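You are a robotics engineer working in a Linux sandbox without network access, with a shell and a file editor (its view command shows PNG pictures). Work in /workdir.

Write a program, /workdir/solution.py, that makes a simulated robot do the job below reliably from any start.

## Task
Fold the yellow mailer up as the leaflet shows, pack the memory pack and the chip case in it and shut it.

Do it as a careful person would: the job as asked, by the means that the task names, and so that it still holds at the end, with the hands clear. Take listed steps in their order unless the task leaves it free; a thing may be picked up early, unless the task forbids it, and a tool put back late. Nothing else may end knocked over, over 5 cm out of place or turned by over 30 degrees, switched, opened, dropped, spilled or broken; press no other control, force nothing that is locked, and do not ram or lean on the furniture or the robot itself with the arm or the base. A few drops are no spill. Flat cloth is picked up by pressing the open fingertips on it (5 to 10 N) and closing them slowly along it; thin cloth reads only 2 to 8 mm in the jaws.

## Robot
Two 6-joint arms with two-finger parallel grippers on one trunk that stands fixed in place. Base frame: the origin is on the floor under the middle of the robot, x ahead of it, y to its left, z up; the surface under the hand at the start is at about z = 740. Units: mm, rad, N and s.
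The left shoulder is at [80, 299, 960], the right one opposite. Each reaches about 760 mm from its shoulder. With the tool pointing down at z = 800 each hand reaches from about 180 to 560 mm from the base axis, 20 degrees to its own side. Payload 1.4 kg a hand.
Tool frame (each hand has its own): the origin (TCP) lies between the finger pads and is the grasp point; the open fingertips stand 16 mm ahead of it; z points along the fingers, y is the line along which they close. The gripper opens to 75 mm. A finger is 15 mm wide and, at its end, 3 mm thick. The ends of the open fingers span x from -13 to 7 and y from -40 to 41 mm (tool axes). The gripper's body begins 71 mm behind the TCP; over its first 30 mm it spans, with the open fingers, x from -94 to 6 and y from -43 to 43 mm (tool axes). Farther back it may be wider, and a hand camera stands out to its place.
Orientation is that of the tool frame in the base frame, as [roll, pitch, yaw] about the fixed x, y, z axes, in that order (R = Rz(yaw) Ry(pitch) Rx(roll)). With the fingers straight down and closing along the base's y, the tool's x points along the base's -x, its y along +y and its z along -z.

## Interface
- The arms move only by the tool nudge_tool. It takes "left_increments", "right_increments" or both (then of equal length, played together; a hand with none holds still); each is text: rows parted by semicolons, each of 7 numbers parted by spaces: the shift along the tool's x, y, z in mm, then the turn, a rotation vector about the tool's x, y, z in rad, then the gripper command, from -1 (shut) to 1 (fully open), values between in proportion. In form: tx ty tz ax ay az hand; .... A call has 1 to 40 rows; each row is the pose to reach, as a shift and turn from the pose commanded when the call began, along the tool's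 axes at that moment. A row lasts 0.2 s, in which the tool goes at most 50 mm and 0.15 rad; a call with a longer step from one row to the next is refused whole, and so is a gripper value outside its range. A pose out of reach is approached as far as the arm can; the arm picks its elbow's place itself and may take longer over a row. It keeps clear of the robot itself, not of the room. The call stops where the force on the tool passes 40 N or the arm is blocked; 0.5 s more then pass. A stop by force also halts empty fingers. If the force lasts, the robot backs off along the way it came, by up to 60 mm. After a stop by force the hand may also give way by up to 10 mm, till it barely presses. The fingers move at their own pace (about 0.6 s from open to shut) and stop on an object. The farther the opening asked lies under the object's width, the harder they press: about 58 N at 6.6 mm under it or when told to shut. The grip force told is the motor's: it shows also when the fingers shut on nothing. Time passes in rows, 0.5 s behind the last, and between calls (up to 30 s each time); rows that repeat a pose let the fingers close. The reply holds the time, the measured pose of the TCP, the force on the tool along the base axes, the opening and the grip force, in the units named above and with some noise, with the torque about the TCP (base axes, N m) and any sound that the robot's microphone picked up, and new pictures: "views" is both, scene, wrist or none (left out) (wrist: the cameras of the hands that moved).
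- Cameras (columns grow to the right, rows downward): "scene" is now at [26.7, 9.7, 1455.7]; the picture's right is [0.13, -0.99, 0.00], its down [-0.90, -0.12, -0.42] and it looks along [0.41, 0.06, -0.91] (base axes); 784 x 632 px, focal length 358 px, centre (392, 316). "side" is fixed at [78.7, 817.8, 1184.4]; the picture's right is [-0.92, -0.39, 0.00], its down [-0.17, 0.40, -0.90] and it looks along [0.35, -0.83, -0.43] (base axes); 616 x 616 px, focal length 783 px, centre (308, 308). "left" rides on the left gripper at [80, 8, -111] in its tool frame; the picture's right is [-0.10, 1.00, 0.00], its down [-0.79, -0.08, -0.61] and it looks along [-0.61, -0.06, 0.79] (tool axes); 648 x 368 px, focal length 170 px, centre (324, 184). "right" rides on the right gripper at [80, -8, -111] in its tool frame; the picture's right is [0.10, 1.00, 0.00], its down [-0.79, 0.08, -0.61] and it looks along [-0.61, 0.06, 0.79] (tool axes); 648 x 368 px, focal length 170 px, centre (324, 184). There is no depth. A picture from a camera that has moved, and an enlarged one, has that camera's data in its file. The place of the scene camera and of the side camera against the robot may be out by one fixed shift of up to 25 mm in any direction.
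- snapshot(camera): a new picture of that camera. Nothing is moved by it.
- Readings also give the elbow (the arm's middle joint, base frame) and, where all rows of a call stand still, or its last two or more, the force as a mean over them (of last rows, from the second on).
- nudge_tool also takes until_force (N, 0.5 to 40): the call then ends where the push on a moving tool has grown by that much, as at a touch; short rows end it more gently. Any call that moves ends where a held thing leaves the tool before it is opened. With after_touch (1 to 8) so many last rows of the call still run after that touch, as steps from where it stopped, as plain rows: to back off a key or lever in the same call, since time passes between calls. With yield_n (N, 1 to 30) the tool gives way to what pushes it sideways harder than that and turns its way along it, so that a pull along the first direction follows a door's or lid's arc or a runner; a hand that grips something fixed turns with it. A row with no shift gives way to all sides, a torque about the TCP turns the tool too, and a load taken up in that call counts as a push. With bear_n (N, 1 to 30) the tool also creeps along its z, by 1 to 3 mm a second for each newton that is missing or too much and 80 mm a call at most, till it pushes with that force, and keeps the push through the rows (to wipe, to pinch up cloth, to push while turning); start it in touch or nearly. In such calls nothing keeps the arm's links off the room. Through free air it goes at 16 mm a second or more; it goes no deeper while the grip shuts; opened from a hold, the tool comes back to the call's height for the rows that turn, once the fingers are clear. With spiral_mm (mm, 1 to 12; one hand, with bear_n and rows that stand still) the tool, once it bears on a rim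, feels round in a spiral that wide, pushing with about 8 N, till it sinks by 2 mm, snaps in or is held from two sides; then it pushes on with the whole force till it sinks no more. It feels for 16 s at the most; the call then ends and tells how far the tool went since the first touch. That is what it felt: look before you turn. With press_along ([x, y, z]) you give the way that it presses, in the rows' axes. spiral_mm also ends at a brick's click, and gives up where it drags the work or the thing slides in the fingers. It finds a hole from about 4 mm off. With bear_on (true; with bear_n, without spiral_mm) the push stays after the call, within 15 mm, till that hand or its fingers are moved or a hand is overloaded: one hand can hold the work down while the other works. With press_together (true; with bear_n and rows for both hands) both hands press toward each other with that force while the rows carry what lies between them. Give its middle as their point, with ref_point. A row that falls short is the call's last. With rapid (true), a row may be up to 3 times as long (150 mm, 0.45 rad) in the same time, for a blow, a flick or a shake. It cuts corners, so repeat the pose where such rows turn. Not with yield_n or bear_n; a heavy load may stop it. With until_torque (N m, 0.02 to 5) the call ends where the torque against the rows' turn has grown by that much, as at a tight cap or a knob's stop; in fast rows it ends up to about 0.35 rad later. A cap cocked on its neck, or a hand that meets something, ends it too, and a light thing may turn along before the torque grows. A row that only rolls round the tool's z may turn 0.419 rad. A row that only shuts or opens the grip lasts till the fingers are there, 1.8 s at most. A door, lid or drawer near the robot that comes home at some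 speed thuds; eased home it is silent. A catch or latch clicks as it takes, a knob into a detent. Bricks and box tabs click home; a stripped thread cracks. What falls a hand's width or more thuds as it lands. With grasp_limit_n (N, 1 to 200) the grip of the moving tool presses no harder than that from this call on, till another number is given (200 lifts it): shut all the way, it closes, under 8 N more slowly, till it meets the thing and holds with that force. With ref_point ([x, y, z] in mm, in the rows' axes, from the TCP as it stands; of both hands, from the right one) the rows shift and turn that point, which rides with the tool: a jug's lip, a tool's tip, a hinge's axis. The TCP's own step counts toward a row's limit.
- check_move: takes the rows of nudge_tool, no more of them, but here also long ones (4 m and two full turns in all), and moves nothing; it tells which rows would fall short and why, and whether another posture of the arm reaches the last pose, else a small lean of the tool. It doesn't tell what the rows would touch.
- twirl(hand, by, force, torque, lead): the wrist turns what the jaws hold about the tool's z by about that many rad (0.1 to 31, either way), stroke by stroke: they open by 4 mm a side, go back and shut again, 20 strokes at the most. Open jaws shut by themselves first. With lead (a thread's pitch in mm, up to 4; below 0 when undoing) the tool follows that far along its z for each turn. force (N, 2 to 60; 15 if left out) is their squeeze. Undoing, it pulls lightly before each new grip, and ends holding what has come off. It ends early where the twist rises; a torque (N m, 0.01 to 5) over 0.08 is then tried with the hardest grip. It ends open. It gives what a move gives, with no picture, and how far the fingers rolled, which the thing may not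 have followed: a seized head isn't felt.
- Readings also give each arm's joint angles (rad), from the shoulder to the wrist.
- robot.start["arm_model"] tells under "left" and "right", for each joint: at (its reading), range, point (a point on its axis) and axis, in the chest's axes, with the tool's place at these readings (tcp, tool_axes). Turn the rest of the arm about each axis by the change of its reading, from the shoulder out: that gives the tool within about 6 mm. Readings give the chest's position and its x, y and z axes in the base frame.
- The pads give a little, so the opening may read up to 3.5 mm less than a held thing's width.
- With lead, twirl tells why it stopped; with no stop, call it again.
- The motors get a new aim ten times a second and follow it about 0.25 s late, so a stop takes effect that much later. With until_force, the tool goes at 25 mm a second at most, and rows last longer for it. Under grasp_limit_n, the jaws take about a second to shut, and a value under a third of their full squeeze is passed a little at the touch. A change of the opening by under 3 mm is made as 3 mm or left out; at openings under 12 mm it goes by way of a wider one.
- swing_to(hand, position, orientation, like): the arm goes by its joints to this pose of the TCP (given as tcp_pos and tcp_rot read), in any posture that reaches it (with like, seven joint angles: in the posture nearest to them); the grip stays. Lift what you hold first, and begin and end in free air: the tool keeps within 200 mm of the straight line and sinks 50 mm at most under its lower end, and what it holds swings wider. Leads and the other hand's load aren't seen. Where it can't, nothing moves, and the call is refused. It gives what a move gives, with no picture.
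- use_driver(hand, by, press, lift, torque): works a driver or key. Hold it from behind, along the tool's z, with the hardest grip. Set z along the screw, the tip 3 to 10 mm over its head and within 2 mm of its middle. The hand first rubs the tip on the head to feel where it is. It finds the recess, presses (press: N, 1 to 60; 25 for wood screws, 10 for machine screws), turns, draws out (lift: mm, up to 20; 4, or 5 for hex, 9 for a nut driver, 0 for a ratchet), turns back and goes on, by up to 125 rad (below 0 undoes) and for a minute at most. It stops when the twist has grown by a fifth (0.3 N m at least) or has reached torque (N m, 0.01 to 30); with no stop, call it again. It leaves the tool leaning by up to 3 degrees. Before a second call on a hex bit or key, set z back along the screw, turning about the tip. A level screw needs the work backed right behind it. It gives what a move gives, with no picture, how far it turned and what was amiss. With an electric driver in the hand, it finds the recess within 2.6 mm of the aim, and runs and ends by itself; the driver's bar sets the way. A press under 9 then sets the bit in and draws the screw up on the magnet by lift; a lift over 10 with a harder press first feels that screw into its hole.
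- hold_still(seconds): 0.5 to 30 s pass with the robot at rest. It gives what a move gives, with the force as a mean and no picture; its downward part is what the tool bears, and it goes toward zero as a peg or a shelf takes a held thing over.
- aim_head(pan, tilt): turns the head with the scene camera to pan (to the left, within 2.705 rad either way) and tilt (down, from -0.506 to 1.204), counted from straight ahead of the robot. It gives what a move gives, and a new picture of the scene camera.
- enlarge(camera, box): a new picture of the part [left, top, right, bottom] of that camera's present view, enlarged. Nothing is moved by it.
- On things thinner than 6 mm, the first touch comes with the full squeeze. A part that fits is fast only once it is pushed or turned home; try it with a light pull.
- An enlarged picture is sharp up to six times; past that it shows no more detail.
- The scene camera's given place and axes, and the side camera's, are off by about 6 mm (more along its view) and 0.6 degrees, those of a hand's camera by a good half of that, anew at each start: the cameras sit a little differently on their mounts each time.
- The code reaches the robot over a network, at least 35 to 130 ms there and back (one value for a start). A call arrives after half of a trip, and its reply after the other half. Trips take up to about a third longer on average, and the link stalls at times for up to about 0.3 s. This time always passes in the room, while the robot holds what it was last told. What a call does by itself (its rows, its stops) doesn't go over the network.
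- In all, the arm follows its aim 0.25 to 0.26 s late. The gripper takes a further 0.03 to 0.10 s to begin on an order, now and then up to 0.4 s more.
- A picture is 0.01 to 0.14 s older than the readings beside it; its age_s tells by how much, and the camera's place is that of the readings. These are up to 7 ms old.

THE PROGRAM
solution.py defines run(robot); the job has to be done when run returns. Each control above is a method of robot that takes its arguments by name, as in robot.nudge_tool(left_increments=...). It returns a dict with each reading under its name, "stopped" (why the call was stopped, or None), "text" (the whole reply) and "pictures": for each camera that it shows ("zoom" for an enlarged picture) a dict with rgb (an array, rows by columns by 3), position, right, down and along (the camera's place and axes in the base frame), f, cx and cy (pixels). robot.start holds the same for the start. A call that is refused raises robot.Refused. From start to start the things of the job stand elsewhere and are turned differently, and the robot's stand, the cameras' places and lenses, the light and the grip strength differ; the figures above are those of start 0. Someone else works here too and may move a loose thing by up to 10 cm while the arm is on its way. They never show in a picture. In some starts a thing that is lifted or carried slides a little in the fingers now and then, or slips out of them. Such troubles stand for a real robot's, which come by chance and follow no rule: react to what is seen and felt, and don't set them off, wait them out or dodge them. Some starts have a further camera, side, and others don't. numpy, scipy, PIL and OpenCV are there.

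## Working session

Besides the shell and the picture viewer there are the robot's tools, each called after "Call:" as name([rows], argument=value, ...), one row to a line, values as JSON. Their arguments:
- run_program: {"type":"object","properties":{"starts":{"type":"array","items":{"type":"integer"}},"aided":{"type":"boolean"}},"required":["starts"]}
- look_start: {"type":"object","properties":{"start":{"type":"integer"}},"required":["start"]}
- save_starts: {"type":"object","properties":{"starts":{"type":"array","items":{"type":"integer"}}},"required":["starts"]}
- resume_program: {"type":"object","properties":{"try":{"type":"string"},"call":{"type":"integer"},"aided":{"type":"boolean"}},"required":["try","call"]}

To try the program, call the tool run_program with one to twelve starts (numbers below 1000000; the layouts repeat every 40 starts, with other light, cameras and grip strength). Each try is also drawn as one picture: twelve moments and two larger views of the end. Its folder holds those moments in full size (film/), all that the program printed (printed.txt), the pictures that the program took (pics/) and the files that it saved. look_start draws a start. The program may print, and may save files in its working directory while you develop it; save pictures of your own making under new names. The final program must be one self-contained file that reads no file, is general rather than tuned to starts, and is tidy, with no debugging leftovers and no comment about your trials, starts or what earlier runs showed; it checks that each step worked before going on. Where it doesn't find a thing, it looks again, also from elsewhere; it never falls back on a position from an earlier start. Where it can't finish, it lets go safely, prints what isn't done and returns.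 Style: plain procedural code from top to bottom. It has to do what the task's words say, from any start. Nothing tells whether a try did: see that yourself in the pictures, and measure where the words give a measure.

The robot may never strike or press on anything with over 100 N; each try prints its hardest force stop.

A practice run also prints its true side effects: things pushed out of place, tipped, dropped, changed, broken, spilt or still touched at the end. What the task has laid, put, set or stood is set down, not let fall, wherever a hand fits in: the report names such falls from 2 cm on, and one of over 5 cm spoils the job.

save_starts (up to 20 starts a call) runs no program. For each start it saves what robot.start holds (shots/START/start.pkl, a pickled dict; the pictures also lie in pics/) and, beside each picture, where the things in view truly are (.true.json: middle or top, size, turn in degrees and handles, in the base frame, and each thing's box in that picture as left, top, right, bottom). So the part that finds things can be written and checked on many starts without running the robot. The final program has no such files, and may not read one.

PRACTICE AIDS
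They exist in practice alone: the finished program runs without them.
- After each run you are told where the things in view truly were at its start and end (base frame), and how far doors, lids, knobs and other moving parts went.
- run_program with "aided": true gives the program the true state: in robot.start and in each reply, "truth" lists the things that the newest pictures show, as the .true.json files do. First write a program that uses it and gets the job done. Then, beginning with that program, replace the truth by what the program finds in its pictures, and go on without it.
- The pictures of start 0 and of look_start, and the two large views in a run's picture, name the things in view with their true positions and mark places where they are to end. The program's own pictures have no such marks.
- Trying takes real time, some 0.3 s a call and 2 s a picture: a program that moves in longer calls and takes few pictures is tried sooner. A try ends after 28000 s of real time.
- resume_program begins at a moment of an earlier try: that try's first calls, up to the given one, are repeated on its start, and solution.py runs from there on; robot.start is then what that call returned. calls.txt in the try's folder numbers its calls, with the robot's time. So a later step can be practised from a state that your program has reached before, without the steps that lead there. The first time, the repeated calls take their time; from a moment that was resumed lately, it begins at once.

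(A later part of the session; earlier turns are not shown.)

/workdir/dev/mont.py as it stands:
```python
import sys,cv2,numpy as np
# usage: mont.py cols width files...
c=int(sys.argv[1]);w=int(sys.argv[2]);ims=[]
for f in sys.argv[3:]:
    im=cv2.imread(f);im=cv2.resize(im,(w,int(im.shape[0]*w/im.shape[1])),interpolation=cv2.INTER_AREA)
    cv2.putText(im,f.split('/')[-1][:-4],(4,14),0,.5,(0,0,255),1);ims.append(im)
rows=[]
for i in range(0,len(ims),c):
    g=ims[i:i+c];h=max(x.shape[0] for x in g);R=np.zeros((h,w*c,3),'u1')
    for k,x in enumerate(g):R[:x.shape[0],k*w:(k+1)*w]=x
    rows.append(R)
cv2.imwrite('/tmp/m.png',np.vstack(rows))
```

```bash
cd /workdir; cat src/c_vision.py; cat src/d_look.py; cat src/e_cal.py
```

```text
# ---------------------------------------------------------------- pictures

def reported_camera(picture):
    axes = np.c_[picture["right"], picture["down"], picture["along"]]
    return pose(picture["position"], Rotation.from_matrix(axes).as_matrix())


def project(picture, to_camera, points):
    p = carry(to_camera, points)
    return p[..., :2] / np.maximum(p[..., 2:], 1) * picture["f"] + [picture["cx"] - 0.5, picture["cy"] - 0.5]


def sample(image, pixels, outside=np.nan):
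    return map_coordinates(image, [pixels[..., 1], pixels[..., 0]], order=1, cval=outside)


def snapshot(camera_name):
    return world["robot"].snapshot(camera=camera_name)["pictures"][camera_name]


def zoom_on(to_camera, points, margin):
    """An enlarged picture of these points from the scene camera."""
    pixels = project(world["scene"], to_camera, points)
    size = np.array(world["scene"]["rgb"].shape[1::-1])
    low, high = pixels.min(0) - margin, pixels.max(0) + margin
    half = size / 2 * np.clip(np.max((high - low) / size), 1 / 6, 1)
    middle = np.clip((low + high) / 2, half, size - half)
    box = [int(x) for x in np.r_[middle - half, middle + half]]
    return world["robot"].enlarge(camera="scene", box=box)["pictures"]["zoom"]


def yellowness(rgb):
    rgb = rgb.astype(np.float32)
    return np.minimum(rgb[..., 0], 1.2 * rgb[..., 1]) - rgb[..., 2]


# ---------------------------------------------------------------- seeing the flat blank

def search_blank(picture, camera):
    """The flat blank's rough pose: its shape is tried at every place and turn on the table."""
    step, half = 5.0, 60
    xs, ys = np.arange(-150, 1000, step), np.arange(-650, 650, step)
    grid = np.stack(np.broadcast_arrays(xs[:, None], ys, TABLE_Z + CARD), -1)
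    rgb = picture["rgb"]
    level = yellowness(rgb) / (rgb.max(2) + 20.0)
    score = np.clip((level - 0.3) * 8, -1, 1) * (rgb.max(2) > 70)
    table = sample(score, project(picture, inverse(camera), grid), 0).astype(np.float32)
    best = (-np.inf, None)
    for yaw in range(0, 360, 4):
        shape = np.zeros((2 * half + 1, 2 * half + 1), np.uint8)
        for *_, outline in PANELS.values():
            corners = np.array(outline) @ flat_pose(0, 0, yaw)[:2, :2].T / step + half
            cv2.fillPoly(shape, [np.round(corners[:, ::-1]).astype(np.int32)], 1)
        kernel = 2.0 * shape - cv2.dilate(shape, np.ones((9, 9), np.uint8))
        _, value, _, (j, i) = cv2.minMaxLoc(cv2.matchTemplate(table, kernel.astype(np.float32), cv2.TM_CCORR))
        best = max(best, (value, flat_pose(xs[i + half], ys[j + half], yaw)), key=lambda item: item[0])
    return best[1]


def fit_blank(picture, to_camera, reaches=(25, 18, 12, 8, 4, 3, 2)):
    """Refine the flat blank's pose in the camera's frame on its outline; None if it does not fit."""
    yellow = cv2.GaussianBlur(yellowness(picture["rgb"]), (0, 0), 0.7)
    light = picture["rgb"].max(2).astype(np.float32)
    for reach in reaches:
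        pixels = project(picture, to_camera, BLANK_POINTS)
        along = project(picture, to_camera, BLANK_POINTS + 0.1 * BLANK_TANGENTS) - pixels
        normals = along[:, ::-1] * [-1, 1] / (np.linalg.norm(along, axis=1)[:, None] + 1e-9)
        offsets = np.arange(-reach - 1, reach + 1.01, 0.5)
        profile = sample(yellow, pixels[:, None] + offsets[:, None] * normals[:, None])
        good = np.isfinite(profile).all(1)
        drop, offsets = np.nan_to_num(profile[:, :-4] - profile[:, 4:]), offsets[2:-2]
        best = np.argmax(drop * (1 - 0.5 * (offsets / reach) ** 2), 1)
        peak = drop[np.arange(len(drop)), best]
        weight = np.clip(drop - 0.6 * peak[:, None], 0, None) * (np.abs(offsets - offsets[best, None]) < 2.1)
        found = pixels + normals * ((weight * offsets).sum(1) / (weight.sum(1) + 1e-9))[:, None]
        good &= (peak > 20) & (sample(light, found + 6 * normals, 0) > 60)
        if good.sum() < 80:
            return None

        def misfit(x):
            shifted = project(picture, to_camera @ twist(x), BLANK_POINTS[good])
            return np.r_[((shifted - found[good]) * normals[good]).sum(1), x[3:] * 3 * reach]

        fit = least_squares(misfit, np.zeros(6), loss="cauchy", f_scale=reach / 6, x_scale=[1] * 3 + [0.01] * 3)
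        to_camera = to_camera @ twist(fit.x)
    return to_camera if np.mean(np.abs(fit.fun) < 0.5) > 0.7 else None


def find_blank():
    """Find the flat blank with the scene camera, and take that camera's true pose from it."""
    for pan, tilt in ((0, 1.1), (0.15, 1.0), (-0.15, 1.0), (0, 0.85)):
        world["scene"] = world["robot"].aim_head(pan=pan, tilt=tilt)["pictures"]["scene"]
        camera = reported_camera(world["scene"])
        to_camera = inverse(camera) @ search_blank(world["scene"], camera)
        to_camera = fit_blank(zoom_on(to_camera, BLANK_POINTS, 15), to_camera)
        if to_camera is not None:
            seen = camera @ to_camera
            box = flat_pose(*seen[:2, 3], yaw_of(seen))
            world.update(box=box, camera=box @ inverse(to_camera), folds=dict.fromkeys(PANELS, 0))
            return
    raise Trouble("the flat mailer is not to be seen")


# ---------------------------------------------------------------- seeing the folded mailer
# A state of the mailer is its x, y and yaw and its folds. Drawings of many states are compared with the picture.

CREASES = list(PANELS)[1:]
SLABS = {name: np.array([(u, v, z) for z in (-CARD / 2, CARD / 2) for u, v in panel[3]]) for name, panel in PANELS.items()}
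FOLD_LIMITS = dict(front=(0, 100), back=(0, 93), lid=(-14, 94), tuck=(-10, 125), ear=(-24, 114), wing=(-8, 118),
                   outer=(0, 90), top=(0, 93), inner=(0, 120))
STATE_LIMITS = np.array([(-np.inf, np.inf)] * 3 + [FOLD_LIMITS[name.split()[-1]] for name in CREASES]).T
LID_SHAPES = [(lid, tuck) for lid in range(-6, 91, 6) for tuck in (0, 42, 88)]
FLAP_SHAPES = ([(outer, top, inner) for outer in range(0, 91, 10) for top, inner in ((0, 0), (12, 0), (25, 25), (42, 58))]
               + [(90, 91, 88), (90, 79, 100), (80, 62, 110), (70, 55, 85)])
LID_PRINT = np.array([[(u, v, -CARD / 2) for u, v in both_halves(line)]
                      for line in ([(60, 144.5), (60, 152.5)], [(45, 173), (45, 178.5)])])
CROSS = cv2.getStructuringElement(cv2.MORPH_CROSS, (3, 3))


def unpack(state):
    return flat_pose(*state[:3]), dict(zip(CREASES, state[3:]), floor=0)


def draw_mailer(picture, state):
    """A picture of the mailer in which each panel's rim has an odd number and its face an even one."""
    box, folds = unpack(state)
    to_camera, layers = inverse(world["camera"]) @ box, []
    for k, (name, T) in enumerate(panel_poses(folds).items()):
        T = to_camera @ T
        middle = carry(T, SLABS[name].mean(0))
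        pixels = project(picture, T, SLABS[name])
        depth = np.linalg.norm(middle) - 15 * name.endswith("inner")
        inside = int(T[:3, 2] @ middle < 0)
        layers += [(depth, 2 * k + 1, pixels), (depth, 2 * k + 2, pixels.reshape(2, -1, 2)[inside])]
        if name == "lid" and not inside:
            layers += [(depth, 2 * k + 1, line) for line in project(picture, T, LID_PRINT)]
    for name, T in world["packed"].items():
        corners = carry(T, item_corners(name))
        layers.append((np.linalg.norm(carry(to_camera, 12 * UP)), 0, project(picture, to_camera, corners)))
    numbers = np.zeros(picture["card"].shape, np.uint8)
    for _, number, pixels in sorted(layers, key=lambda layer: -layer[0]):
        cv2.fillConvexPoly(numbers, cv2.convexHull((16 * pixels).astype(np.int32)), number, shift=4)
    return numbers


def card_and_edges(picture, shrink):
    """A smaller copy of a picture that tells how much each pixel looks like card, and like an edge on card."""
    rgb = cv2.GaussianBlur(picture["rgb"].astype(np.float32), (0, 0), 0.7)
    level = yellowness(rgb) / (rgb.max(2) + 10)
    table, card = np.percentile(level, [30, 96])
    level = np.clip((level - table) / max(0.2, 0.93 * card - table), 0, 1)
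    slope = np.hypot(*np.gradient(np.log(rgb.sum(2) + 30)))
    edges = np.tanh(np.maximum(slope - 3 * np.median(slope), 0) / 0.06) * np.clip(4 * level - 0.6, 0, 1)
    # Only the strip of table between the robot's base plate and the leaflet's yellow pictures counts.
    strip = [(x, y, TABLE_Z) for y, x in both_halves([(700, 205), (700, FAR_LIMIT + 45)])]
    strip = project(picture, inverse(world["camera"]), strip).astype(np.int32)
    near = cv2.fillConvexPoly(np.zeros(level.shape), strip, 1)
    size = (rgb.shape[1] // shrink, rgb.shape[0] // shrink)
    images = dict(card=np.maximum(level, 1 - near), face=near * (2 * level - 1), rim=near * (level - 0.25),
                  edges=near * (edges - 0.05))
    return {**{key: cv2.resize(image, size, interpolation=cv2.INTER_AREA) for key, image in images.items()},
            **{key: picture[key] / shrink for key in ("f", "cx", "cy")}}


def likeness(picture, state, belief):
    """How well a state of the mailer fits a picture and what is believed of it (a state, and how firmly)."""
    numbers = draw_mailer(picture, state)
    rims = (numbers & 1) > 0
    borders = cv2.morphologyEx(numbers, cv2.MORPH_GRADIENT, CROSS) > 0
    mm = 750 / picture["f"]
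    area = picture["face"][(numbers > 0) & ~rims].sum() + picture["rim"][rims].sum()
    surprise = belief[1] @ np.log1p(np.abs(state - belief[0]) / 5)
    return area * mm ** 2 + 1.5 * mm * picture["edges"][borders].sum() - surprise


def small_changes():
    """Changes of a state that each move the card by about a millimetre; the first five move the whole of it."""
    one = dict(zip(["x", "y", "yaw"] + CREASES, np.eye(3 + len(CREASES))))
    changes = [one["x"], one["y"], 0.4 * one["yaw"], 0.4 * one["back"], one["x"] + 0.35 * one["back"] - one["front"]]
    for name in CREASES:
        changes.append(one[name] * (0.6 if name.endswith(("lid", "outer")) else 1.2))
        if PANELS[name][0] in CREASES and not name.endswith(("ear", "wing")):
            changes.append(one[PANELS[name][0]] - one[name])
    return changes


def refine(picture, state, belief, sizes, changes):
    best = likeness(picture, state, belief)
    for size in sizes:
        for change in changes:
            for step in (size * change, -size * change):
                while (value := likeness(picture, trial := np.clip(state + step, *STATE_LIMITS), belief)) > best:
                    state, best = trial, value
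    return state


def scan_folds(picture, state, belief):
    """Try each fold in turn through all of its range."""
    for k, name in enumerate(CREASES, 3):
        kind = name.split()[-1]
        if kind not in ("top", "inner"):
            shapes = dict(lid=LID_SHAPES, outer=FLAP_SHAPES).get(kind, np.arange(*STATE_LIMITS[:, k], 6)[:, None])
            trials = [state] + [np.r_[state[:k], shape, state[k + len(shape):]] for shape in shapes]
            state = max(trials, key=lambda trial: likeness(picture, trial, belief))
    return state


def fit_mailer(picture, belief):
    """The state of the mailer that a picture shows, and the share of its drawing that lies on card."""
    coarse, medium, fine = (card_and_edges(picture, shrink) for shrink in (4, 2, 1))
    changes, found = small_changes(), []
    for state in (belief[0], refine(coarse, belief[0], belief, (32, 16, 8, 4), changes[:3])):
        for _ in range(2):
            state = refine(coarse, scan_folds(coarse, state, belief), belief, (8, 4, 2), changes)
        found.append(state)
    state = max(found, key=lambda state: likeness(coarse, state, belief))
    state = refine(medium, scan_folds(medium, state, belief), belief, (2, 1, 1), changes)
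    state = refine(fine, state, belief, (1, 0.5, 0.25), changes[:6])
    return state, np.mean(fine["card"][draw_mailer(fine, state) > 0] > 0.5)


def look(*handled):
    """See where the mailer is and how it is folded; the creases that were just handled may have changed freely."""
    firmness = [0, 0, 0] + [20 if name in handled else 200 for name in CREASES]
    for margin in (14, 14, 70, 30):
        box = world["box"]
        state = np.r_[box[:2, 3], yaw_of(box), [world["folds"][name] for name in CREASES]]
        corners = [carry(T, SLABS[name]) for name, T in panel_poses(world["folds"]).items()]
        room = [(u, v, z) for u in (-140, 140) for v, z in ((-125, 0), (80, 215))]
        picture = zoom_on(inverse(world["camera"]) @ box, np.vstack(corners + [room]), margin)
        state, on_card = fit_mailer(picture, (state, np.array(firmness)))
        if on_card > 0.8:
            world["box"], world["folds"] = unpack(state)
            if close(box, world["box"], 25, 10):
                return
    raise Trouble("the mailer is not to be made out")


# ---------------------------------------------------------------- seeing the items
# An item's frame has its origin under its middle and x along its length.

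def item_corners(name):
    length, width, height = ITEMS[name]["size"]
    return np.array([(x * length / 2, y * width / 2, z) for z in (0, height) for x, y in both_halves([(1, -1), (1, 1)])])


def match_item(name, picture, camera, middle, reach, step, yaws):
    """The place near middle where an item's colour stands out most from its label and from what is around it."""
    length, width, height = ITEMS[name]["size"]
    half, count = int((length / 2 + 16) / step), int(reach / step)
    offsets = step * np.arange(-count - half, count + half + 1)
    x, y = np.meshgrid(offsets, offsets)
    colour = cv2.GaussianBlur(np.log(picture["rgb"] + 15.0) @ ITEMS[name]["tint"], (0, 0), 0.6)
    pixels = project(picture, inverse(camera), np.dstack([x, y, 0 * x + height]) + middle)
    view = sample(colour, pixels, np.median(colour)).astype(np.float32)
    x, y = (axis[count:-count, count:-count] for axis in (x, y))
    found = []
    for yaw in np.radians(yaws):
        along, across = np.abs(x * np.cos(yaw) + y * np.sin(yaw)), np.abs(y * np.cos(yaw) - x * np.sin(yaw))
        label, top, wider = (np.clip(np.minimum(a - along, b - across) / step + 0.5, 0, 1) for a, b in (
            (0.35 * length, 6.7), (length / 2, width / 2), (length / 2 + 9, width / 2 + 9)))
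        body, squares, label, around = (
            cv2.matchTemplate(image, np.float32(part / part.sum()), cv2.TM_CCORR)
            for image, part in ((view, top - label), (view ** 2, top - label), (view, label), (view, wider - top)))
        unevenness = np.sqrt(np.maximum(squares - body ** 2, 0))
        _, value, _, spot = cv2.minMaxLoc(np.minimum(body - label, 3 * (body - around)) - unevenness)
        found.append((value, twist([*(middle + [*(step * (np.array(spot) - count)), 0]), 0, 0, yaw])))
    return max(found, key=lambda item: item[0])


def see_item(name, picture, camera, middle, reach):
    """An item's frame if it lies within reach of middle, and at that height; else None."""
    _, rough = match_item(name, picture, camera, middle, reach, 3, np.arange(0, 180, 7.5))
    contrast, T = match_item(name, picture, camera, rough[:3, 3], 8, 0.7, yaw_of(rough) + np.arange(-8, 8.1))
    return T if contrast > ITEMS[name]["contrast"] else None


def see_item_from(hand, name, reach):
    below = np.r_[tip(hand)[:2, 3], TABLE_Z]
    return see_item(name, snapshot(hand), tip(hand) @ arms[hand]["mount"], below, reach)


def find_item(name):
    """Look for an item on both sides of the table, first with the scene camera and then with the hands' cameras."""
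    hands = (ITEMS[name]["hand"], OTHER[ITEMS[name]["hand"]])
    for hand in hands:
        middle = np.array([430, -280 * SIDE[hand], TABLE_Z])
        picture = zoom_on(inverse(world["camera"]), middle + [(-230, -290, 0), (-230, 290, 0), (250, 0, 0)], 0)
        if (where := see_item(name, picture, world["camera"], middle, 300)) is not None:
            return where
    for hand in hands:
        swing({hand: stance(hand, [330, 0, 170], leaning(10, -60, -90), jaws=OPEN, frame=WORK)})
        wait(0.5)
        where = see_item_from(hand, name, 230)
        rest(hand)
        if where is not None:
            return where
    raise Trouble("the %s is not to be seen" % name)


def is_packed(name):
    """Whether an item is seen to lie in the mailer, where it is then drawn."""
    place = carry(world["box"], ITEMS[name]["place"])
    picture = zoom_on(inverse(world["camera"]) @ world["box"], [(-110, -70, 0), (110, 70, 60)], 0)
    where = see_item(name, picture, world["camera"], place, 45)
    if where is not None:
        world["packed"][name] = inverse(world["box"]) @ where
    return where is not None


# ---------------------------------------------------------------- calibration

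VIEWS = [([120, -20, 130], 0, 0, -90), ([130, 20, 90], 25, 0, -30), ([120, -40, 80], 35, -70, -90),
         ([100, 60, 110], 20, -45, 0), ([150, -60, 70], 40, 0, -90), ([110, 110, 100], 30, -60, -120),
         ([150, 0, 60], 40, -70, 0), ([100, 0, 120], 15, 0, -140), ([100, 0, 70], 45, -30, -30)]
TOUCHES = [([120, 0, 1.4], 0, 0, -90), ([100, -20, 1.4], 30, -70, -90), ([110, 20, 1.4], 30, 0, -30)]


def fit_arm(arm):
    """Fit the arm's joint offsets, its base and its camera's mount to what it has seen and touched."""
    spread = np.r_[[0.06] * 6, [20] * 3, [0.01] * 3, [4] * 3, [0.007] * 3]

    def model(y):
        x = y * spread
        return dict(offsets=x[:6], base=twist(x[6:12]), mount=arm["bracket"] @ twist(x[12:]))

    def misfit(y):
        trial = {**arm, **model(y)}
        seen = [difference(T, tip_at(trial, q) @ trial["mount"]) * [1, 1, 1, 200, 200, 200]
                for q, T in arm["sightings"]]
        felt = [2 * (tip_at(trial, q)[2, 3] - height) for q, height in arm["touches"]]
        return np.concatenate(seen + [felt, 0.6 * y])

    arm.update(model(least_squares(misfit, np.zeros(18), loss="soft_l1", f_scale=1.5).x))


def sight_blank(hand):
    """Measure the true pose of the hand's camera against the flat blank, and add it to the arm's calibration."""
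    arm = arms[hand]
    picture = snapshot(hand)
    camera = tip(hand) @ arm["mount"]
    to_camera = None
    if arm["sightings"]:
        to_camera = fit_blank(picture, inverse(camera) @ world["box"], (14, 10, 6, 4, 3, 2))
    if to_camera is None:
        to_camera = fit_blank(picture, inverse(camera) @ search_blank(picture, camera))
    if to_camera is not None:
        arm["sightings"].append((arm["q"], world["box"] @ inverse(to_camera)))
        fit_arm(arm)


def sight_from(views):
    """Calibrate both arms from these views of the blank, which has to lie still meanwhile."""
    for _ in range(3):
        box, counts = world["box"], {hand: len(arms[hand]["sightings"]) for hand in HANDS}
        frame = flat_pose(np.clip(box[0, 3], 370, 400), 0.5 * box[1, 3], -90)
        for point, *lean in views:
            swing({hand: stance(hand, point, leaning(*lean), frame=frame) for hand in HANDS})
            wait(0.5)
            for hand in HANDS:
                sight_blank(hand)
        rest(*HANDS)
        look()
        if not close(box, world["box"], 2.5, 1):
            for hand, arm in arms.items():
                del arm["sightings"][counts[hand]:]
                fit_arm(arm)
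        elif all(len(arms[hand]["sightings"]) > counts[hand] + len(views) / 2 for hand in HANDS):
            return
    raise Trouble("the hand cameras do not make out the mailer")


def centre_world():
    """Shift all that is known so that it agrees with the arms' readings, which tell where the robot stands."""
    errors = [(joint_chain(arm, q)[0] @ TIP - tip_at(arm, q))[:2, 3]
              for arm in arms.values() for q, _ in arm["sightings"]]
    shift = pose([*np.mean(errors, 0), 0])
    world.update(box=shift @ world["box"], camera=shift @ world["camera"])
    for arm in arms.values():
        arm["sightings"] = [(q, shift @ T) for q, T in arm["sightings"]]
        fit_arm(arm)


def touch_blank():
    """Calibrate the height of the fingertips by touching the blank."""
    for point, *lean in TOUCHES:
        down = {hand: stance(hand, point, leaning(*lean), -4 * UP, frame=WORK) for hand in HANDS}
        swing({hand: moved(hand, down[hand], (0, 0, 50))[0] for hand in HANDS})
        move({hand: moved(hand, down[hand], (0, 0, 12)) for hand in HANDS})
        move({hand: moved(hand, down[hand], (0, 0, 0)) + [down[hand]] for hand in HANDS}, 30)
        for hand, arm in arms.items():
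            lowest_corner = np.abs(tip(hand)[2, :2]) @ [4, 2.5]
            arm["touches"].append((arm["q"], TABLE_Z + CARD + lowest_corner - 0.2))
        move({hand: moved(hand, down[hand], (0, 0, 0), (0, 0, 50)) for hand in HANDS})
    rest(*HANDS)
    for arm in arms.values():
        fit_arm(arm)
```

```bash
cd /workdir; python3 t/sh.py 103_start18; python3 t/sh.py 103_start23; cat /tmp/c.py; cat t/sh.py; cat t/mont.py; ls runs | tail -20
```

```text
== 103_start18
420 g 29 193 e +1 +0 gap 38 [ 0 -1] -0 tu=40 
422 g 39 193 e +0 +1 gap 38 [ 0 -1] -0 li=2 tu=40 
424 g 34 179 e +4 +1 gap 38 [ 0 -1] -0 tu=48 
426 g 24 169 e +2 +2 gap 38 [ 0 -1] -0 li=10 tu=60 
428 g 18 155 e +2 +3 gap 38 [ 0 -1] -0 li=12 tu=81 
430 g 17 145 e +2 -2 gap 38 [ 0 -1] -0 li=15 tu=111 
434 g 15 136 e +3 -7 gap 30 [ 0 -5] -0 tu=136 
436 g 15 136 e +3 -7 gap 30 [ 0 -5] -0 tu=136 
439 g 0 124 e +10 -2 gap 30 [ 0 -7] -0 li=14 tu=138 
441 g -10 115 e -3 +2 gap 30 [ 0 -24] -0 li=20 tu=138 
443 g -18 105 e -5 +1 gap 30 [ 0 -24] -0 li=33 tu=140 
445 g -24 95 e -6 -2 gap 30 [ 0 -24] -0 li=46 tu=142 
447 g -28 85 e -6 -6 gap 30 [ 0 -24] -0 li=59 tu=144 
449 g -30 78 e -3 -6 gap 30 [ 0 -22] -0 li=65 tu=145 
451 g -33 78 e +6 +4 gap 42 [ -1 -16] -1 li=53 tu=132 
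453 g -34 82 e +11 +6 gap 42 [ -1 -16] -1 li=48 tu=131 
455 g -38 74 e +18 +13 gap 42 [ -2 -16] -1 li=49 tu=136 
457 g -39 62 e +22 +20 gap 43 [ -2 -15] -1 tilt 7 li=60 tu=136 
461 g -39 142 e +2 +2 gap 42 [ 24 -26] 3 li=38 tu=86 
463 g -151 190 e -1 +0 gap 0 [ 24 -26] 3 li=38 tu=86 
== 103_start23
432 g 29 193 e -1 -1 gap 38 [-0 -1] 0 
434 g 39 193 e -0 -2 gap 38 [-0 -1] 0 li=2 
436 g 34 179 e +1 -1 gap 38 [-0 -1] 0 li=7 tu=49 
438 g 24 169 e +1 +0 gap 38 [-0 -1] 0 li=11 tu=59 
440 g 18 155 e +0 +2 gap 38 [-0 -1] 0 li=14 tu=80 
442 g 17 145 e -0 -2 gap 38 [-0 -1] 0 li=17 tu=107 
444 g 15 136 e +0 -2 gap 31 [-0 -1] 0 li=12 tu=124 
446 g 15 136 e -0 -2 gap 31 [-0 -1] 0 li=12 tu=124 
449 g 0 124 e +8 -1 gap 30 [-0 -2] 0 li=20 tu=133 
451 g -10 115 e -6 -1 gap 30 [ 0 -14] 0 li=32 tu=131 
453 g -18 105 e -10 -4 gap 30 [ 0 -14] 0 li=48 tu=128 
455 g -24 95 e -10 -7 gap 30 [ -0 -11] -0 li=59 tu=127 
457 g -28 85 e -4 -8 gap 30 [-2 -6] -0 li=67 tu=126 
459 g -30 78 e -2 -5 gap 30 [-1 -3] -0 li=70 tu=125 
461 g -33 78 e +10 +7 gap 42 [-4 6] -1 li=60 tu=107 
463 g -34 82 e +16 +7 gap 42 [-4 6] -1 li=59 tu=106 
465 g -38 74 e +17 +4 gap 42 [-4 6] -1 li=73 tu=102 
467 g -39 62 e +8 -1 gap 42 [-2 4] -1 li=89 tu=91 
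470 g -39 142 e -1 -2 gap 42 [-2 3] -1 li=89 tu=91 
472 g -157 190 e -1 -0 gap 0 [-2 3] -1 li=89 tu=91 
def lead(tag):
    print(tag,*[np.round((a['command'][:6]-a['q']-SAG)*1000).astype(int).tolist() for a in arms.values()],*[np.round(a['slack']).astype(int).tolist() for a in arms.values()],*[difference(tip(h),aim(h).pose)[:3] for h in HANDS])
def probe():
    for point,*lean in VIEWS[:6]:
        swing({hand: stance(hand, np.array(point)+[110,-60,60], leaning(*lean), frame=WORK) for hand in HANDS});lead('view')
    rest(*HANDS);lead('rest')
def _s():
    lead('before');probe()
    for h,a in arms.items():
        T=joint_chain(a,a['command'][:6])[0]
        r=world['robot'].swing_to(hand=h,position=T[:3,3].tolist(),orientation=Rotation.from_matrix(T[:3,:3]).as_euler('xyz').tolist(),like=np.insert(a['q'],2,0).tolist())
        take_readings(r);print(r['clock'],[l for l in r['text'].split('\n') if not l.startswith(('left_','right_','chest'))])
    lead('after');probe()
CFG.update(resume=['103_start33/ck_116.pkl','103_start26/ck_165.pkl'],script=_s)
# compact shut_lid traces
import sys,re,glob
for d in sorted(glob.glob('/workdir/runs/%s*'%sys.argv[1])):
    t=open(d+'/log.txt').read()
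    if 'shut_lid' not in t: continue
    print('==',d[14:])
    for m in re.finditer(r'T(\d+) shut_lid:\d+\n\s+right goal (\[.*?\]) is (\[.*?\]) F (\[.*?\]) gap (\S+).*\n(\s+Z\d+ (.*))?',t):
        g,i=(eval(re.sub(r'(?<=[\d.]) +',',',x)) for x in m.groups()[1:3])
        z=re.sub(r' +',' ',m[7] or '').replace('tilt 0','');z=re.sub(r'\b[lr]be=\S+|\.\d?','',z)
        print(m[1],'g %d %d e %+.0f %+.0f gap %.0f'%(g[1],g[2],i[1]-g[1],i[2]-g[2],float(m[5])),re.sub(' +',' ',z))
# mont.py RUN idx... : montage of zoom pictures by index in the run's pics (negative ok); optional crop=l,t,r,b
import sys,glob
from PIL import Image,ImageDraw
fs=sorted(glob.glob('/workdir/runs/%s*/pics/*.png'%sys.argv[1]));a=[x for x in sys.argv[2:] if '=' not in x];o=dict(x.split('=') for x in sys.argv[2:] if '=' in x)
ims=[Image.open(fs[int(i)]) for i in a]
if 'crop' in o: ims=[im.crop(eval(o['crop'])) for im in ims]
c=int(o.get('c',3));w=1500//c;h=w*ims[0].size[1]//ims[0].size[0];W=Image.new('RGB',(w*c,h*((len(ims)+c-1)//c)))
for k,im in enumerate(ims): im=im.resize((w,h),Image.LANCZOS);ImageDraw.Draw(im).text((4,4),a[k],fill='red');W.paste(im,(w*(k%c),h*(k//c)))
W.save('/tmp/m.png');print(len(fs))
101_start21
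101_start26
101_start29
101_start35
101_start9
102_start19
103_start18
103_start23
103_start24
103_start26
103_start27
103_start28
103_start31
103_start32
103_start33
103_start35
104_start33
105_start26
106_start26
107_start33
```

```bash
cd /workdir; cat t/watch.py; cat t/dry.py
```

```text
exec(open('/workdir/t/dry.py').read().split("if __name__")[0])
layout(3);rest(*HANDS);world['box']=WORK
def state(**k):
    for n,v in k.items():
        n=n.replace('_',' ')
        for m in([n] if n in PANELS else [h+' '+n for h in HANDS]): world['folds'][m]=v
def watch(names):
    global play
    def play(paths,repeats=1,**o):
        f=[x for x in inspect.stack() if x.function not in('play','move','pin','swing','grip','go','follow','rest','approach','leave','pin_flap','l')][0]
        near={};w=[999,9,999]
        for i in range(max(len(p) for p in paths.values())):
            for h,p in paths.items():
                a=arms[h];q,push,jw=p[min(i,len(p)-1)];T,J=joint_chain(a,q+a['offsets'])
                a.update(goal=q,q=q,push=push,jaws=jw,gap=max(jw,2.5),command=q+J.T@np.r_[push[:3],push[3:]+np.cross(T[:3,:3]@TIP[:3,3],push[:3])]/STIFFNESS)
                a['Sc']=spheres(h,a['command'],jw);a['S']=spheres(h,q,jw);c=a['command']
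                w[1]=min(w[1],*(c-a['range'][:,0]),*(a['range'][:,1]-c));w[2]=min(w[2],base_clear(a['Sc']))
                for k,d in box_clear(a['S'],world['folds']).items():
                    if any(n in k for n in names) and d<14: near[k]=int(min(near.get(k,99),d))
            w[0]=min(w[0],clr(arms['left']['Sc'],arms['right']['Sc']),clr(arms['left']['S'],arms['right']['S'])+8)
        print('%s:%d'%(f.function,f.lineno),''.join(h[0] for h in paths),'clr %d lim %.2f base %d'%tuple(w),near)
exec(sys.argv[1])
# dry run of the whole job on the true layouts: reach, arm-arm, base and box clearances
import glob,inspect,json,pickle,sys
for f in sorted(glob.glob('/workdir/src/[a-z]_*.py')): exec(compile(open(f).read(),f.split('/')[-1],'exec'))
np.set_printoptions(precision=1,suppress=True,linewidth=200)
def hand_pts(hand,gapmm):
    s=1 if hand=='left' else -1;S=[]
    for sg in(1,-1):
        for z,x0,th in[(-1.5,-4,3),(-8,-10,3.5),(-16,-19,4.5),(-26,-28,5.5),(-36,-37,8),(-46,-47,12),(-56,-58,15),(-66,-88,18),(-75,-88,19)]:
            for x in np.linspace(x0,5.5-th/2,max(2,int((5-x0)/8)+1)): S.append((x,sg*(gapmm/2+th/2),z,th/2))
    for x in np.linspace(-78,-4,5):
        for y in(-33,-11,11,33): S.append((x,y,-97,12))
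    S+=[(-44,0,-125,30),(-44,0,-150,30),(-85,0,-125,14),(88,8*s,-137,18)]+[(x,5*s,-145,7) for x in(0,20,40,60)]
    return np.array(S,float)
def spheres(hand,q,g):
    a=arms[hand];T=np.eye(4);P=[];A=[]
    for ax,pt,an in zip(a['axes'],a['points'],q-a['at']):
        P.append(carry(T,pt));A.append(T[:3,:3]@ax);T=T@about(pt,ax,an)
    T=T@a['tcp']@TIP
    h=hand_pts(hand,g);S=[(*p,r) for p,r in zip(carry(T,h[:,:3]),h[:,3])]
    W=P[4]-A[4]*((P[4]-P[3])@A[4]);o=unit(P[4]-W)
    S+=[(*(W+o*55),33),(*(W+o*68),28),(*W,32),(*(W+T[:3,2]*30),30),(*P[3],38),(*((P[3]+W)/2),33)]
    S+=[(*(P[3]+(P[2]-P[3])*t+[0,0,35*t]),36) for t in np.linspace(.15,1,7)]
    return np.array(S)
def clr(a,b): return (np.linalg.norm(a[:,None,:3]-b[None,:,:3],axis=2)-a[:,None,3]-b[None,:,3]).min()
def base_clear(s): d=np.maximum(np.c_[s[:,0]-153,s[:,2]-837,795-s[:,2]],0);return (np.linalg.norm(d,axis=1)-s[:,3]).min()
def box_clear(S,folds):
    P=carry(inverse(world['box']),S[:,:3]);out={}
    for name,M in panel_poses(folds).items():
        p=carry(inverse(M),P);poly=np.array(PANELS[name][3],np.float32);near=np.abs(p[:,2])-S[:,3]<14
        if near.any():
            d=np.array([max(0,-cv2.pointPolygonTest(poly,(float(a),float(b)),True)) for a,b in p[near,:2]]);out[name]=(np.hypot(d,p[near,2])-S[near,3]-1.4).min()
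    out['table']=(S[:,2]-740-S[:,3]).min();return out
TIME=[0];OPT=dict(box=True,all=False,wall=-470)
def play(paths,repeats=1,**o):
    count=max(len(p) for p in paths.values());worst=[999,999,9,9];ymin=0;near={};st=[x.function for x in inspect.stack()[:9]]
    f=[x for x in inspect.stack() if x.function not in('play','move','pin','swing','grip','go','follow','rest','approach','leave','pin_flap')][0]
    free=OPT['all'] or any(k in st for k in('swing','leave','approach'))
    for i in range(count):
        for h,p in paths.items():
            a=arms[h];q,push,jw=p[min(i,len(p)-1)];T,J=joint_chain(a,q+a['offsets'])
            a.update(goal=q,q=q,push=push,jaws=jw,gap=max(jw,GAP[0]),command=q+J.T@np.r_[push[:3],push[3:]+np.cross(T[:3,:3]@TIP[:3,3],push[:3])]/STIFFNESS)
            a['Sc']=spheres(h,a['command'],jw);a['S']=spheres(h,q,jw);c=a['command']
            ymin=min(ymin,(a['S'][:,1]-a['S'][:,3]).min())
            worst[1]=min(worst[1],base_clear(a['Sc']));worst[2]=min(worst[2],c[2]);m=np.minimum(c-a['range'][:,0],a['range'][:,1]-c);JW[0]=m.argmin() if m.min()<worst[3] else JW[0];worst[3]=min(worst[3],m.min())
            if OPT['box'] and free and('swing' in st or OPT['all'] or('leave' in st and i>=count/2)or('approach' in st and i<count/2)):
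                for k,d in box_clear(a['S'],world['folds']).items():
                    if d<(12 if 'swing' in st else 4): near[k]=int(min(near.get(k,99),d))
        if all('S' in a for a in arms.values()): worst[0]=min(worst[0],clr(arms['left']['Sc'],arms['right']['Sc']),clr(arms['left']['S'],arms['right']['S'])+8)
    tag='%s:%d %s %s'%(f.function,f.lineno,'/'.join(x for x in st if x in('swing','leave','approach','rest')),'+'.join(h[0] for h in paths))
    if worst[0]<42 or worst[1]<22 or worst[2]<OPT.get('j3',.5) or worst[3]<OPT.get('lim',.06): print('  !',tag,'clr %d base %d j3 %.2f lim %.2f'%tuple(worst),'j%d'%(JW[0]+1))
    if near: print('  near',tag,near)
    if ymin<OPT['wall']: print('  wall',tag,int(ymin))
    TIME[0]+=(count+repeats)*.2+.7
GAP=[2.5];JW=[0]
def _no(*a,**k): pass
look=renew_commands=settle=centre_world=fit_arm=_no
def sight_blank(h): arms[h]['sightings'].append(0)
def wait(s): TIME[0]+=s
def check_hold(n): pass
class Fake: Refused=Trouble
def after(fn,**k):
    "set folds once fn's work is over (when it starts to leave)"
    f=globals()[fn]
    def w(*a):
        global leave
        _l=leave
        def l(*b):
            for n,v in k.items():
                n=n.replace('_',' ')
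                for m in([n] if n in PANELS else [h+' '+n for h in(a[:1] or HANDS)]): world['folds'][m]=v
            _l(*b)
        leave=l
        try: f(*a)
        finally: leave=_l
    globals()[fn]=w
after('start_walls',front=49,back=40);after('overfold_back',back=84);after('overfold_front',front=82);after('fold_front_ear',front_ear=89);after('fold_back_ear',back_ear=89)
after('square_walls',front=87,back=87);after('roll_wall',outer=90,top=90,inner=90,front=89,back=89);after('fold_wing',wing=90);after('fold_tuck',tuck=40,lid=3);after('shut_lid',lid=90,tuck=90)
_pw=press_wall
def press_wall(h): _pw(h);world['clicks']+=1
_lf=lift_flaps
def lift_flaps():
    _lf()
    for h in HANDS: world['folds'].update({h+' outer':6,h+' top':9})
_drag=drag
def drag(target):
    global drag_spots
    _d=drag_spots;G=[]
    def d(goal,s): r=_d(goal,s);G.append((goal,r));return r
    drag_spots=d
    try: _drag(target)
    finally: drag_spots=_d
    world['box']=G[-1][0];print('  drag ->',world['box'][:2,3],'%.0f'%yaw_of(world['box']),[s[:2] for s in G[-1][1].values()],'xmax %d'%carry(world['box'],BLANK_POINTS)[:,0].max())
WHERE={};PACKED=set()
def find_item(n,h=None): return WHERE[n]
def see_item_from(h,n,r): return WHERE[n]
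_sd=set_down
def set_down(n,T):
    _sd(n,T)
    if abs(T[1,3])<100: PACKED.add(n)
    else: WHERE[n]=flat_pose(410,round(T[1,3]/10)*10,180,0);print('  parked',n,T[:2,3])
def is_packed(n): return n in PACKED
def layout(s):
    sys.path.insert(0,'/workdir/dev');import vis0
    T={}
    for f in glob.glob(f'/workdir/shots/{s}/pics/*.true.json'):
        for t in json.load(open(f))['things']: T[t['name']]=t
    r=Fake();r.start=pickle.load(open(f'/workdir/shots/{s}/start.pkl','rb'));set_up_arms(r);PACKED.clear();TIME[0]=0
    world.update(box=vis0.truepose(list(T.values())),camera=np.eye(4),folds=dict.fromkeys(PANELS,0))
    for n in ITEMS: WHERE[n]=flat_pose(*T[n]['centre'][:2],T[n]['yaw'],0)
find_blank=_no
def withdraw(): raise SystemExit('withdraw')
if __name__=='__main__': exec(sys.argv[1])
```

```bash
cd /workdir; for s in 24 27 28 31 32; do python3 t/sh.py 103_start$s | sed -n '1p;8,19p'; done; ls runs/103_start18/pics | tail -28 | head -3; ls runs/103_start18/pics | wc -l
```

```text
== 103_start24
405 g 15 136 e +3 -1 gap 30 [-0 -0] -0 li=11 tu=123 
407 g 15 136 e +1 -3 gap 30 [-0 -0] -0 li=12 tu=124 
410 g 0 124 e +11 +2 gap 30 [-0 -2 ] -0 li=16 tu=131 
412 g -10 115 e -6 -2 gap 30 [ 0 -7] -1 li=36 tu=125 
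414 g -18 105 e -8 -3 gap 30 [ 0 -7] -1 li=48 tu=123 lw=88 
416 g -24 95 e -8 -4 gap 30 [ 0 -7] -1 li=58 tu=122 lw=88 
418 g -28 85 e -6 -7 gap 30 [ 0 -4] -1 li=68 tu=121 lw=88 
420 g -30 78 e -3 -6 gap 30 [-0 -1] -2 li=72 tu=120 lw=88 
422 g -33 78 e +9 +6 gap 42 [-4 7] -2 li=62 tu=106 lw=88 
424 g -34 82 e +15 +6 gap 42 [-4 7] -2 li=60 tu=105 lw=88 
426 g -38 74 e +17 +4 gap 42 [-4 7] -2 li=72 tu=102 lw=88 
428 g -39 62 e +8 -1 gap 42 [0 2] -2 li=89 tu=91 lw=89 
== 103_start27
453 g 15 136 e -1 -2 gap 31 [ 0 -0] 0 li=14 tu=122 
455 g 15 136 e -1 -4 gap 31 [ 0 -0] 0 li=14 tu=124 
458 g 0 124 e +10 -0 gap 30 [ 0 -1] 0 li=19 tu=132 
460 g -10 115 e -8 -3 gap 30 [ 1 -10 ] -2 li=37 tu=127 
462 g -18 105 e -7 -2 gap 30 [ 1 -10 ] -2 li=46 tu=127 
464 g -24 95 e -9 -6 gap 30 [ 1 -9] -2 li=59 tu=125 
466 g -28 85 e -4 -6 gap 30 [ 0 -4] -2 li=67 tu=125 
468 g -30 78 e -4 -4 gap 30 [ 0 -3] -3 li=70 tu=124 
470 g -33 78 e +8 +5 gap 43 [-3 6 ] -3 li=62 tu=106 
472 g -34 82 e +14 +6 gap 43 [-3 5] -3 li=60 tu=106 
474 g -38 74 e +17 +6 gap 41 [-3 5] -3 li=69 tu=106 
476 g -39 62 e +9 -1 gap 43 [-2 3] -3 li=89 tu=91 
== 103_start28
441 g 15 136 e +2 -4 gap 30 [ 0 -0] 0 li=12 tu=127 
443 g 15 136 e +2 -4 gap 30 [ 0 -0] 0 li=12 tu=127 
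447 g 0 124 e +10 +1 gap 30 [-0 -2] -0 li=17 tu=132 
449 g -10 115 e -8 +0 gap 30 [ 1 -14] -0 li=32 tu=128 
451 g -18 105 e -11 -2 gap 30 [ 1 -14] -0 li=46 tu=126 
453 g -24 95 e -10 -6 gap 30 [ 0 -12] -0 li=59 tu=126 
455 g -28 85 e -5 -6 gap 30 [-0 -6] -0 li=66 tu=124 
457 g -30 78 e -1 -5 gap 30 [-1 -1] -1 li=71 tu=123 
459 g -33 78 e +11 +5 gap 42 [-4 10] -2 li=63 tu=106 
461 g -34 82 e +16 +5 gap 42 [-4 9] -2 li=62 tu=106 
463 g -38 74 e +16 +2 gap 42 [-4 9] -2 li=74 tu=102 
465 g -39 62 e +6 -2 gap 42 [1 3] -2 li=91 tu=88 
== 103_start31
482 g 15 136 e -0 +0 gap 30 [-0 -0 ] 0 li=14 tu=118 
484 g 15 136 e -0 -0 gap 30 [-0 -0 ] 0 li=14 tu=119 
487 g 0 124 e +9 +3 gap 30 [-1 -0] 0 li=19 tu=127 
489 g -10 115 e -11 -4 gap 30 [ 0 -7] -0 li=42 tu=119 
491 g -18 105 e -10 -4 gap 30 [ 0 -7] -0 li=51 tu=118 
493 g -24 95 e -8 -4 gap 30 [ 0 -6] -0 li=60 tu=118 
495 g -28 85 e -4 -6 gap 30 [-1 -0] -1 li=68 tu=116 
497 g -30 78 e -2 -4 gap 30 [-1 2] -1 li=72 tu=114 
499 g -33 78 e +8 +4 gap 42 [-2 7] -0 li=64 tu=105 
501 g -34 82 e +12 +3 gap 42 [-2 7] -0 li=64 tu=105 
503 g -38 74 e +18 +4 gap 42 [-2 7] -0 li=72 tu=102 
505 g -39 62 e +8 -1 gap 42 [1 1 ] -1 li=89 tu=91 
== 103_start32
446 g 15 136 e -0 -2 gap 31 [ 0 -1] 0 ba=91 li=12 tu=123 
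448 g 15 136 e -0 -3 gap 31 [ 0 -1] 0 ba=91 li=12 tu=124 
451 g 0 124 e +10 +2 gap 30 [ 0 -1] 0 ba=91 li=17 tu=130 
453 g -10 115 e -8 -2 gap 30 [ 1 -8] -0 ba=91 li=37 tu=123 
455 g -18 105 e -8 -2 gap 30 [ 1 -8] -0 ba=91 li=47 tu=123 
457 g -24 95 e -9 -5 gap 30 [ 1 -8] -0 ba=91 li=59 tu=121 
459 g -28 85 e -4 -6 gap 30 [ 0 -2] -0 ba=91 li=67 tu=120 
462 g -30 78 e -3 -6 gap 30 [ 0 -1] -0 ba=91 li=72 tu=118 
464 g -33 78 e +10 +6 gap 42 [-1 9] -1 ba=91 li=62 tu=106 
466 g -34 82 e +16 +6 gap 42 [-1 8] -1 ba=91 li=61 tu=105 
468 g -38 74 e +16 +2 gap 42 [-1 8] -1 ba=91 li=75 tu=101 
470 g -39 62 e +6 -4 gap 42 [3 2] -2 ba=91 li=91 tu=88 
492_zoom.json
492_zoom.png
494_zoom.json
176
```

```bash
cd /workdir; grep -E "^L4[0-9][0-9]" runs/103_start18/log.txt | tail -4; grep -hE "^L.*shut the lid" runs/10[0-3]_start*/log.txt | sed -E 's/ (l|r)(fe|be|o|t|i)=[-0-9]+//g' | cut -c1-220; python3 t/mont.py 103_start18 -14 -10 -7 -6 -5 -1
```

```text
L404 870s [fold the left wing] [383.  -2.] -90.4 moved [2. 3.] -0.4 fr=88 ba=89 lfe=91 lbe=94 lw=88 lo=90 lt=93 li=87 rfe=91 rbe=90 rw=88 ro=90 rt=93 ri=87 
L419 908s [fold the tuck flap] [383.2  -1. ] -90.3 moved [-1.   0.2] 0.1 fr=88 ba=90 li=7 tu=19 lfe=91 lbe=94 lw=88 lo=90 lt=93 li=87 rfe=91 rbe=90 rw=88 ro=90 rt=93 ri=87 
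L466 963s [shut the lid] [358.2 -24.8] -86.5 moved [ 23.9 -24.9] 3.8 fr=89 ba=92 li=36 tu=84 lfe=91 lbe=94 lw=88 lo=90 lt=93 li=87 rfe=91 rbe=90 rw=88 ro=90 rt=93 ri=87 
L482 1053s [shut the lid] [390.2  -3. ] -88.9 moved [6. 3.] 1.2 fr=85 ba=92 tu=85 lw=90 rw=90 
L476 1046s [shut the lid] [379.2 -12.2] -92.8 moved [13.  -3.8] -2.1 fr=89 ba=93 tu=60 lw=90 rw=90  ERR tu:76
L496 1112s [shut the lid] [383.    2.5] -90.6 moved [2.2 1. ] -0.6 fr=88 ba=92 tu=86 lw=89 rw=93 
L499 1115s [shut the lid] [387.8  10.5] -88.6 moved [-12.7   8.4] 0.8 fr=88 ba=88 tu=51 lw=90 rw=89 
L466 963s [shut the lid] [358.2 -24.8] -86.5 moved [ 23.9 -24.9] 3.8 fr=89 ba=92 tu=84 lw=88 rw=88 
L474 1020s [shut the lid] [389.2   5.2] -90.8 moved [-2.4  5.8] -1.4 fr=88 ba=93 tu=87 lw=90 rw=90 
L435 911s [shut the lid] [391.    3.5] -93.0 moved [0.5 3.5] -2.7 fr=88 ba=93 tu=87 lw=86 rw=90 
L483 1030s [shut the lid] [383.5   6.2] -93.2 moved [-3.2  4.8] -3.2 fr=88 ba=93 tu=87 lw=93 rw=93 
L472 997s [shut the lid] [384.8  -0.2] -93.5 moved [1.2 4.8] -2.5 fr=86 ba=93 tu=87 lw=88 rw=92 
L512 1076s [shut the lid] [377.2  -2. ] -90.5 moved [1.  2.7] -1.0 fr=87 ba=93 tu=88 lw=88 rw=89 
L477 999s [shut the lid] [380.8  -3.2] -91.2 moved [2.8 4.2] -2.3 fr=86 ba=93 tu=87 lw=94 rw=89  ERR lt:92 li:87
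88
```

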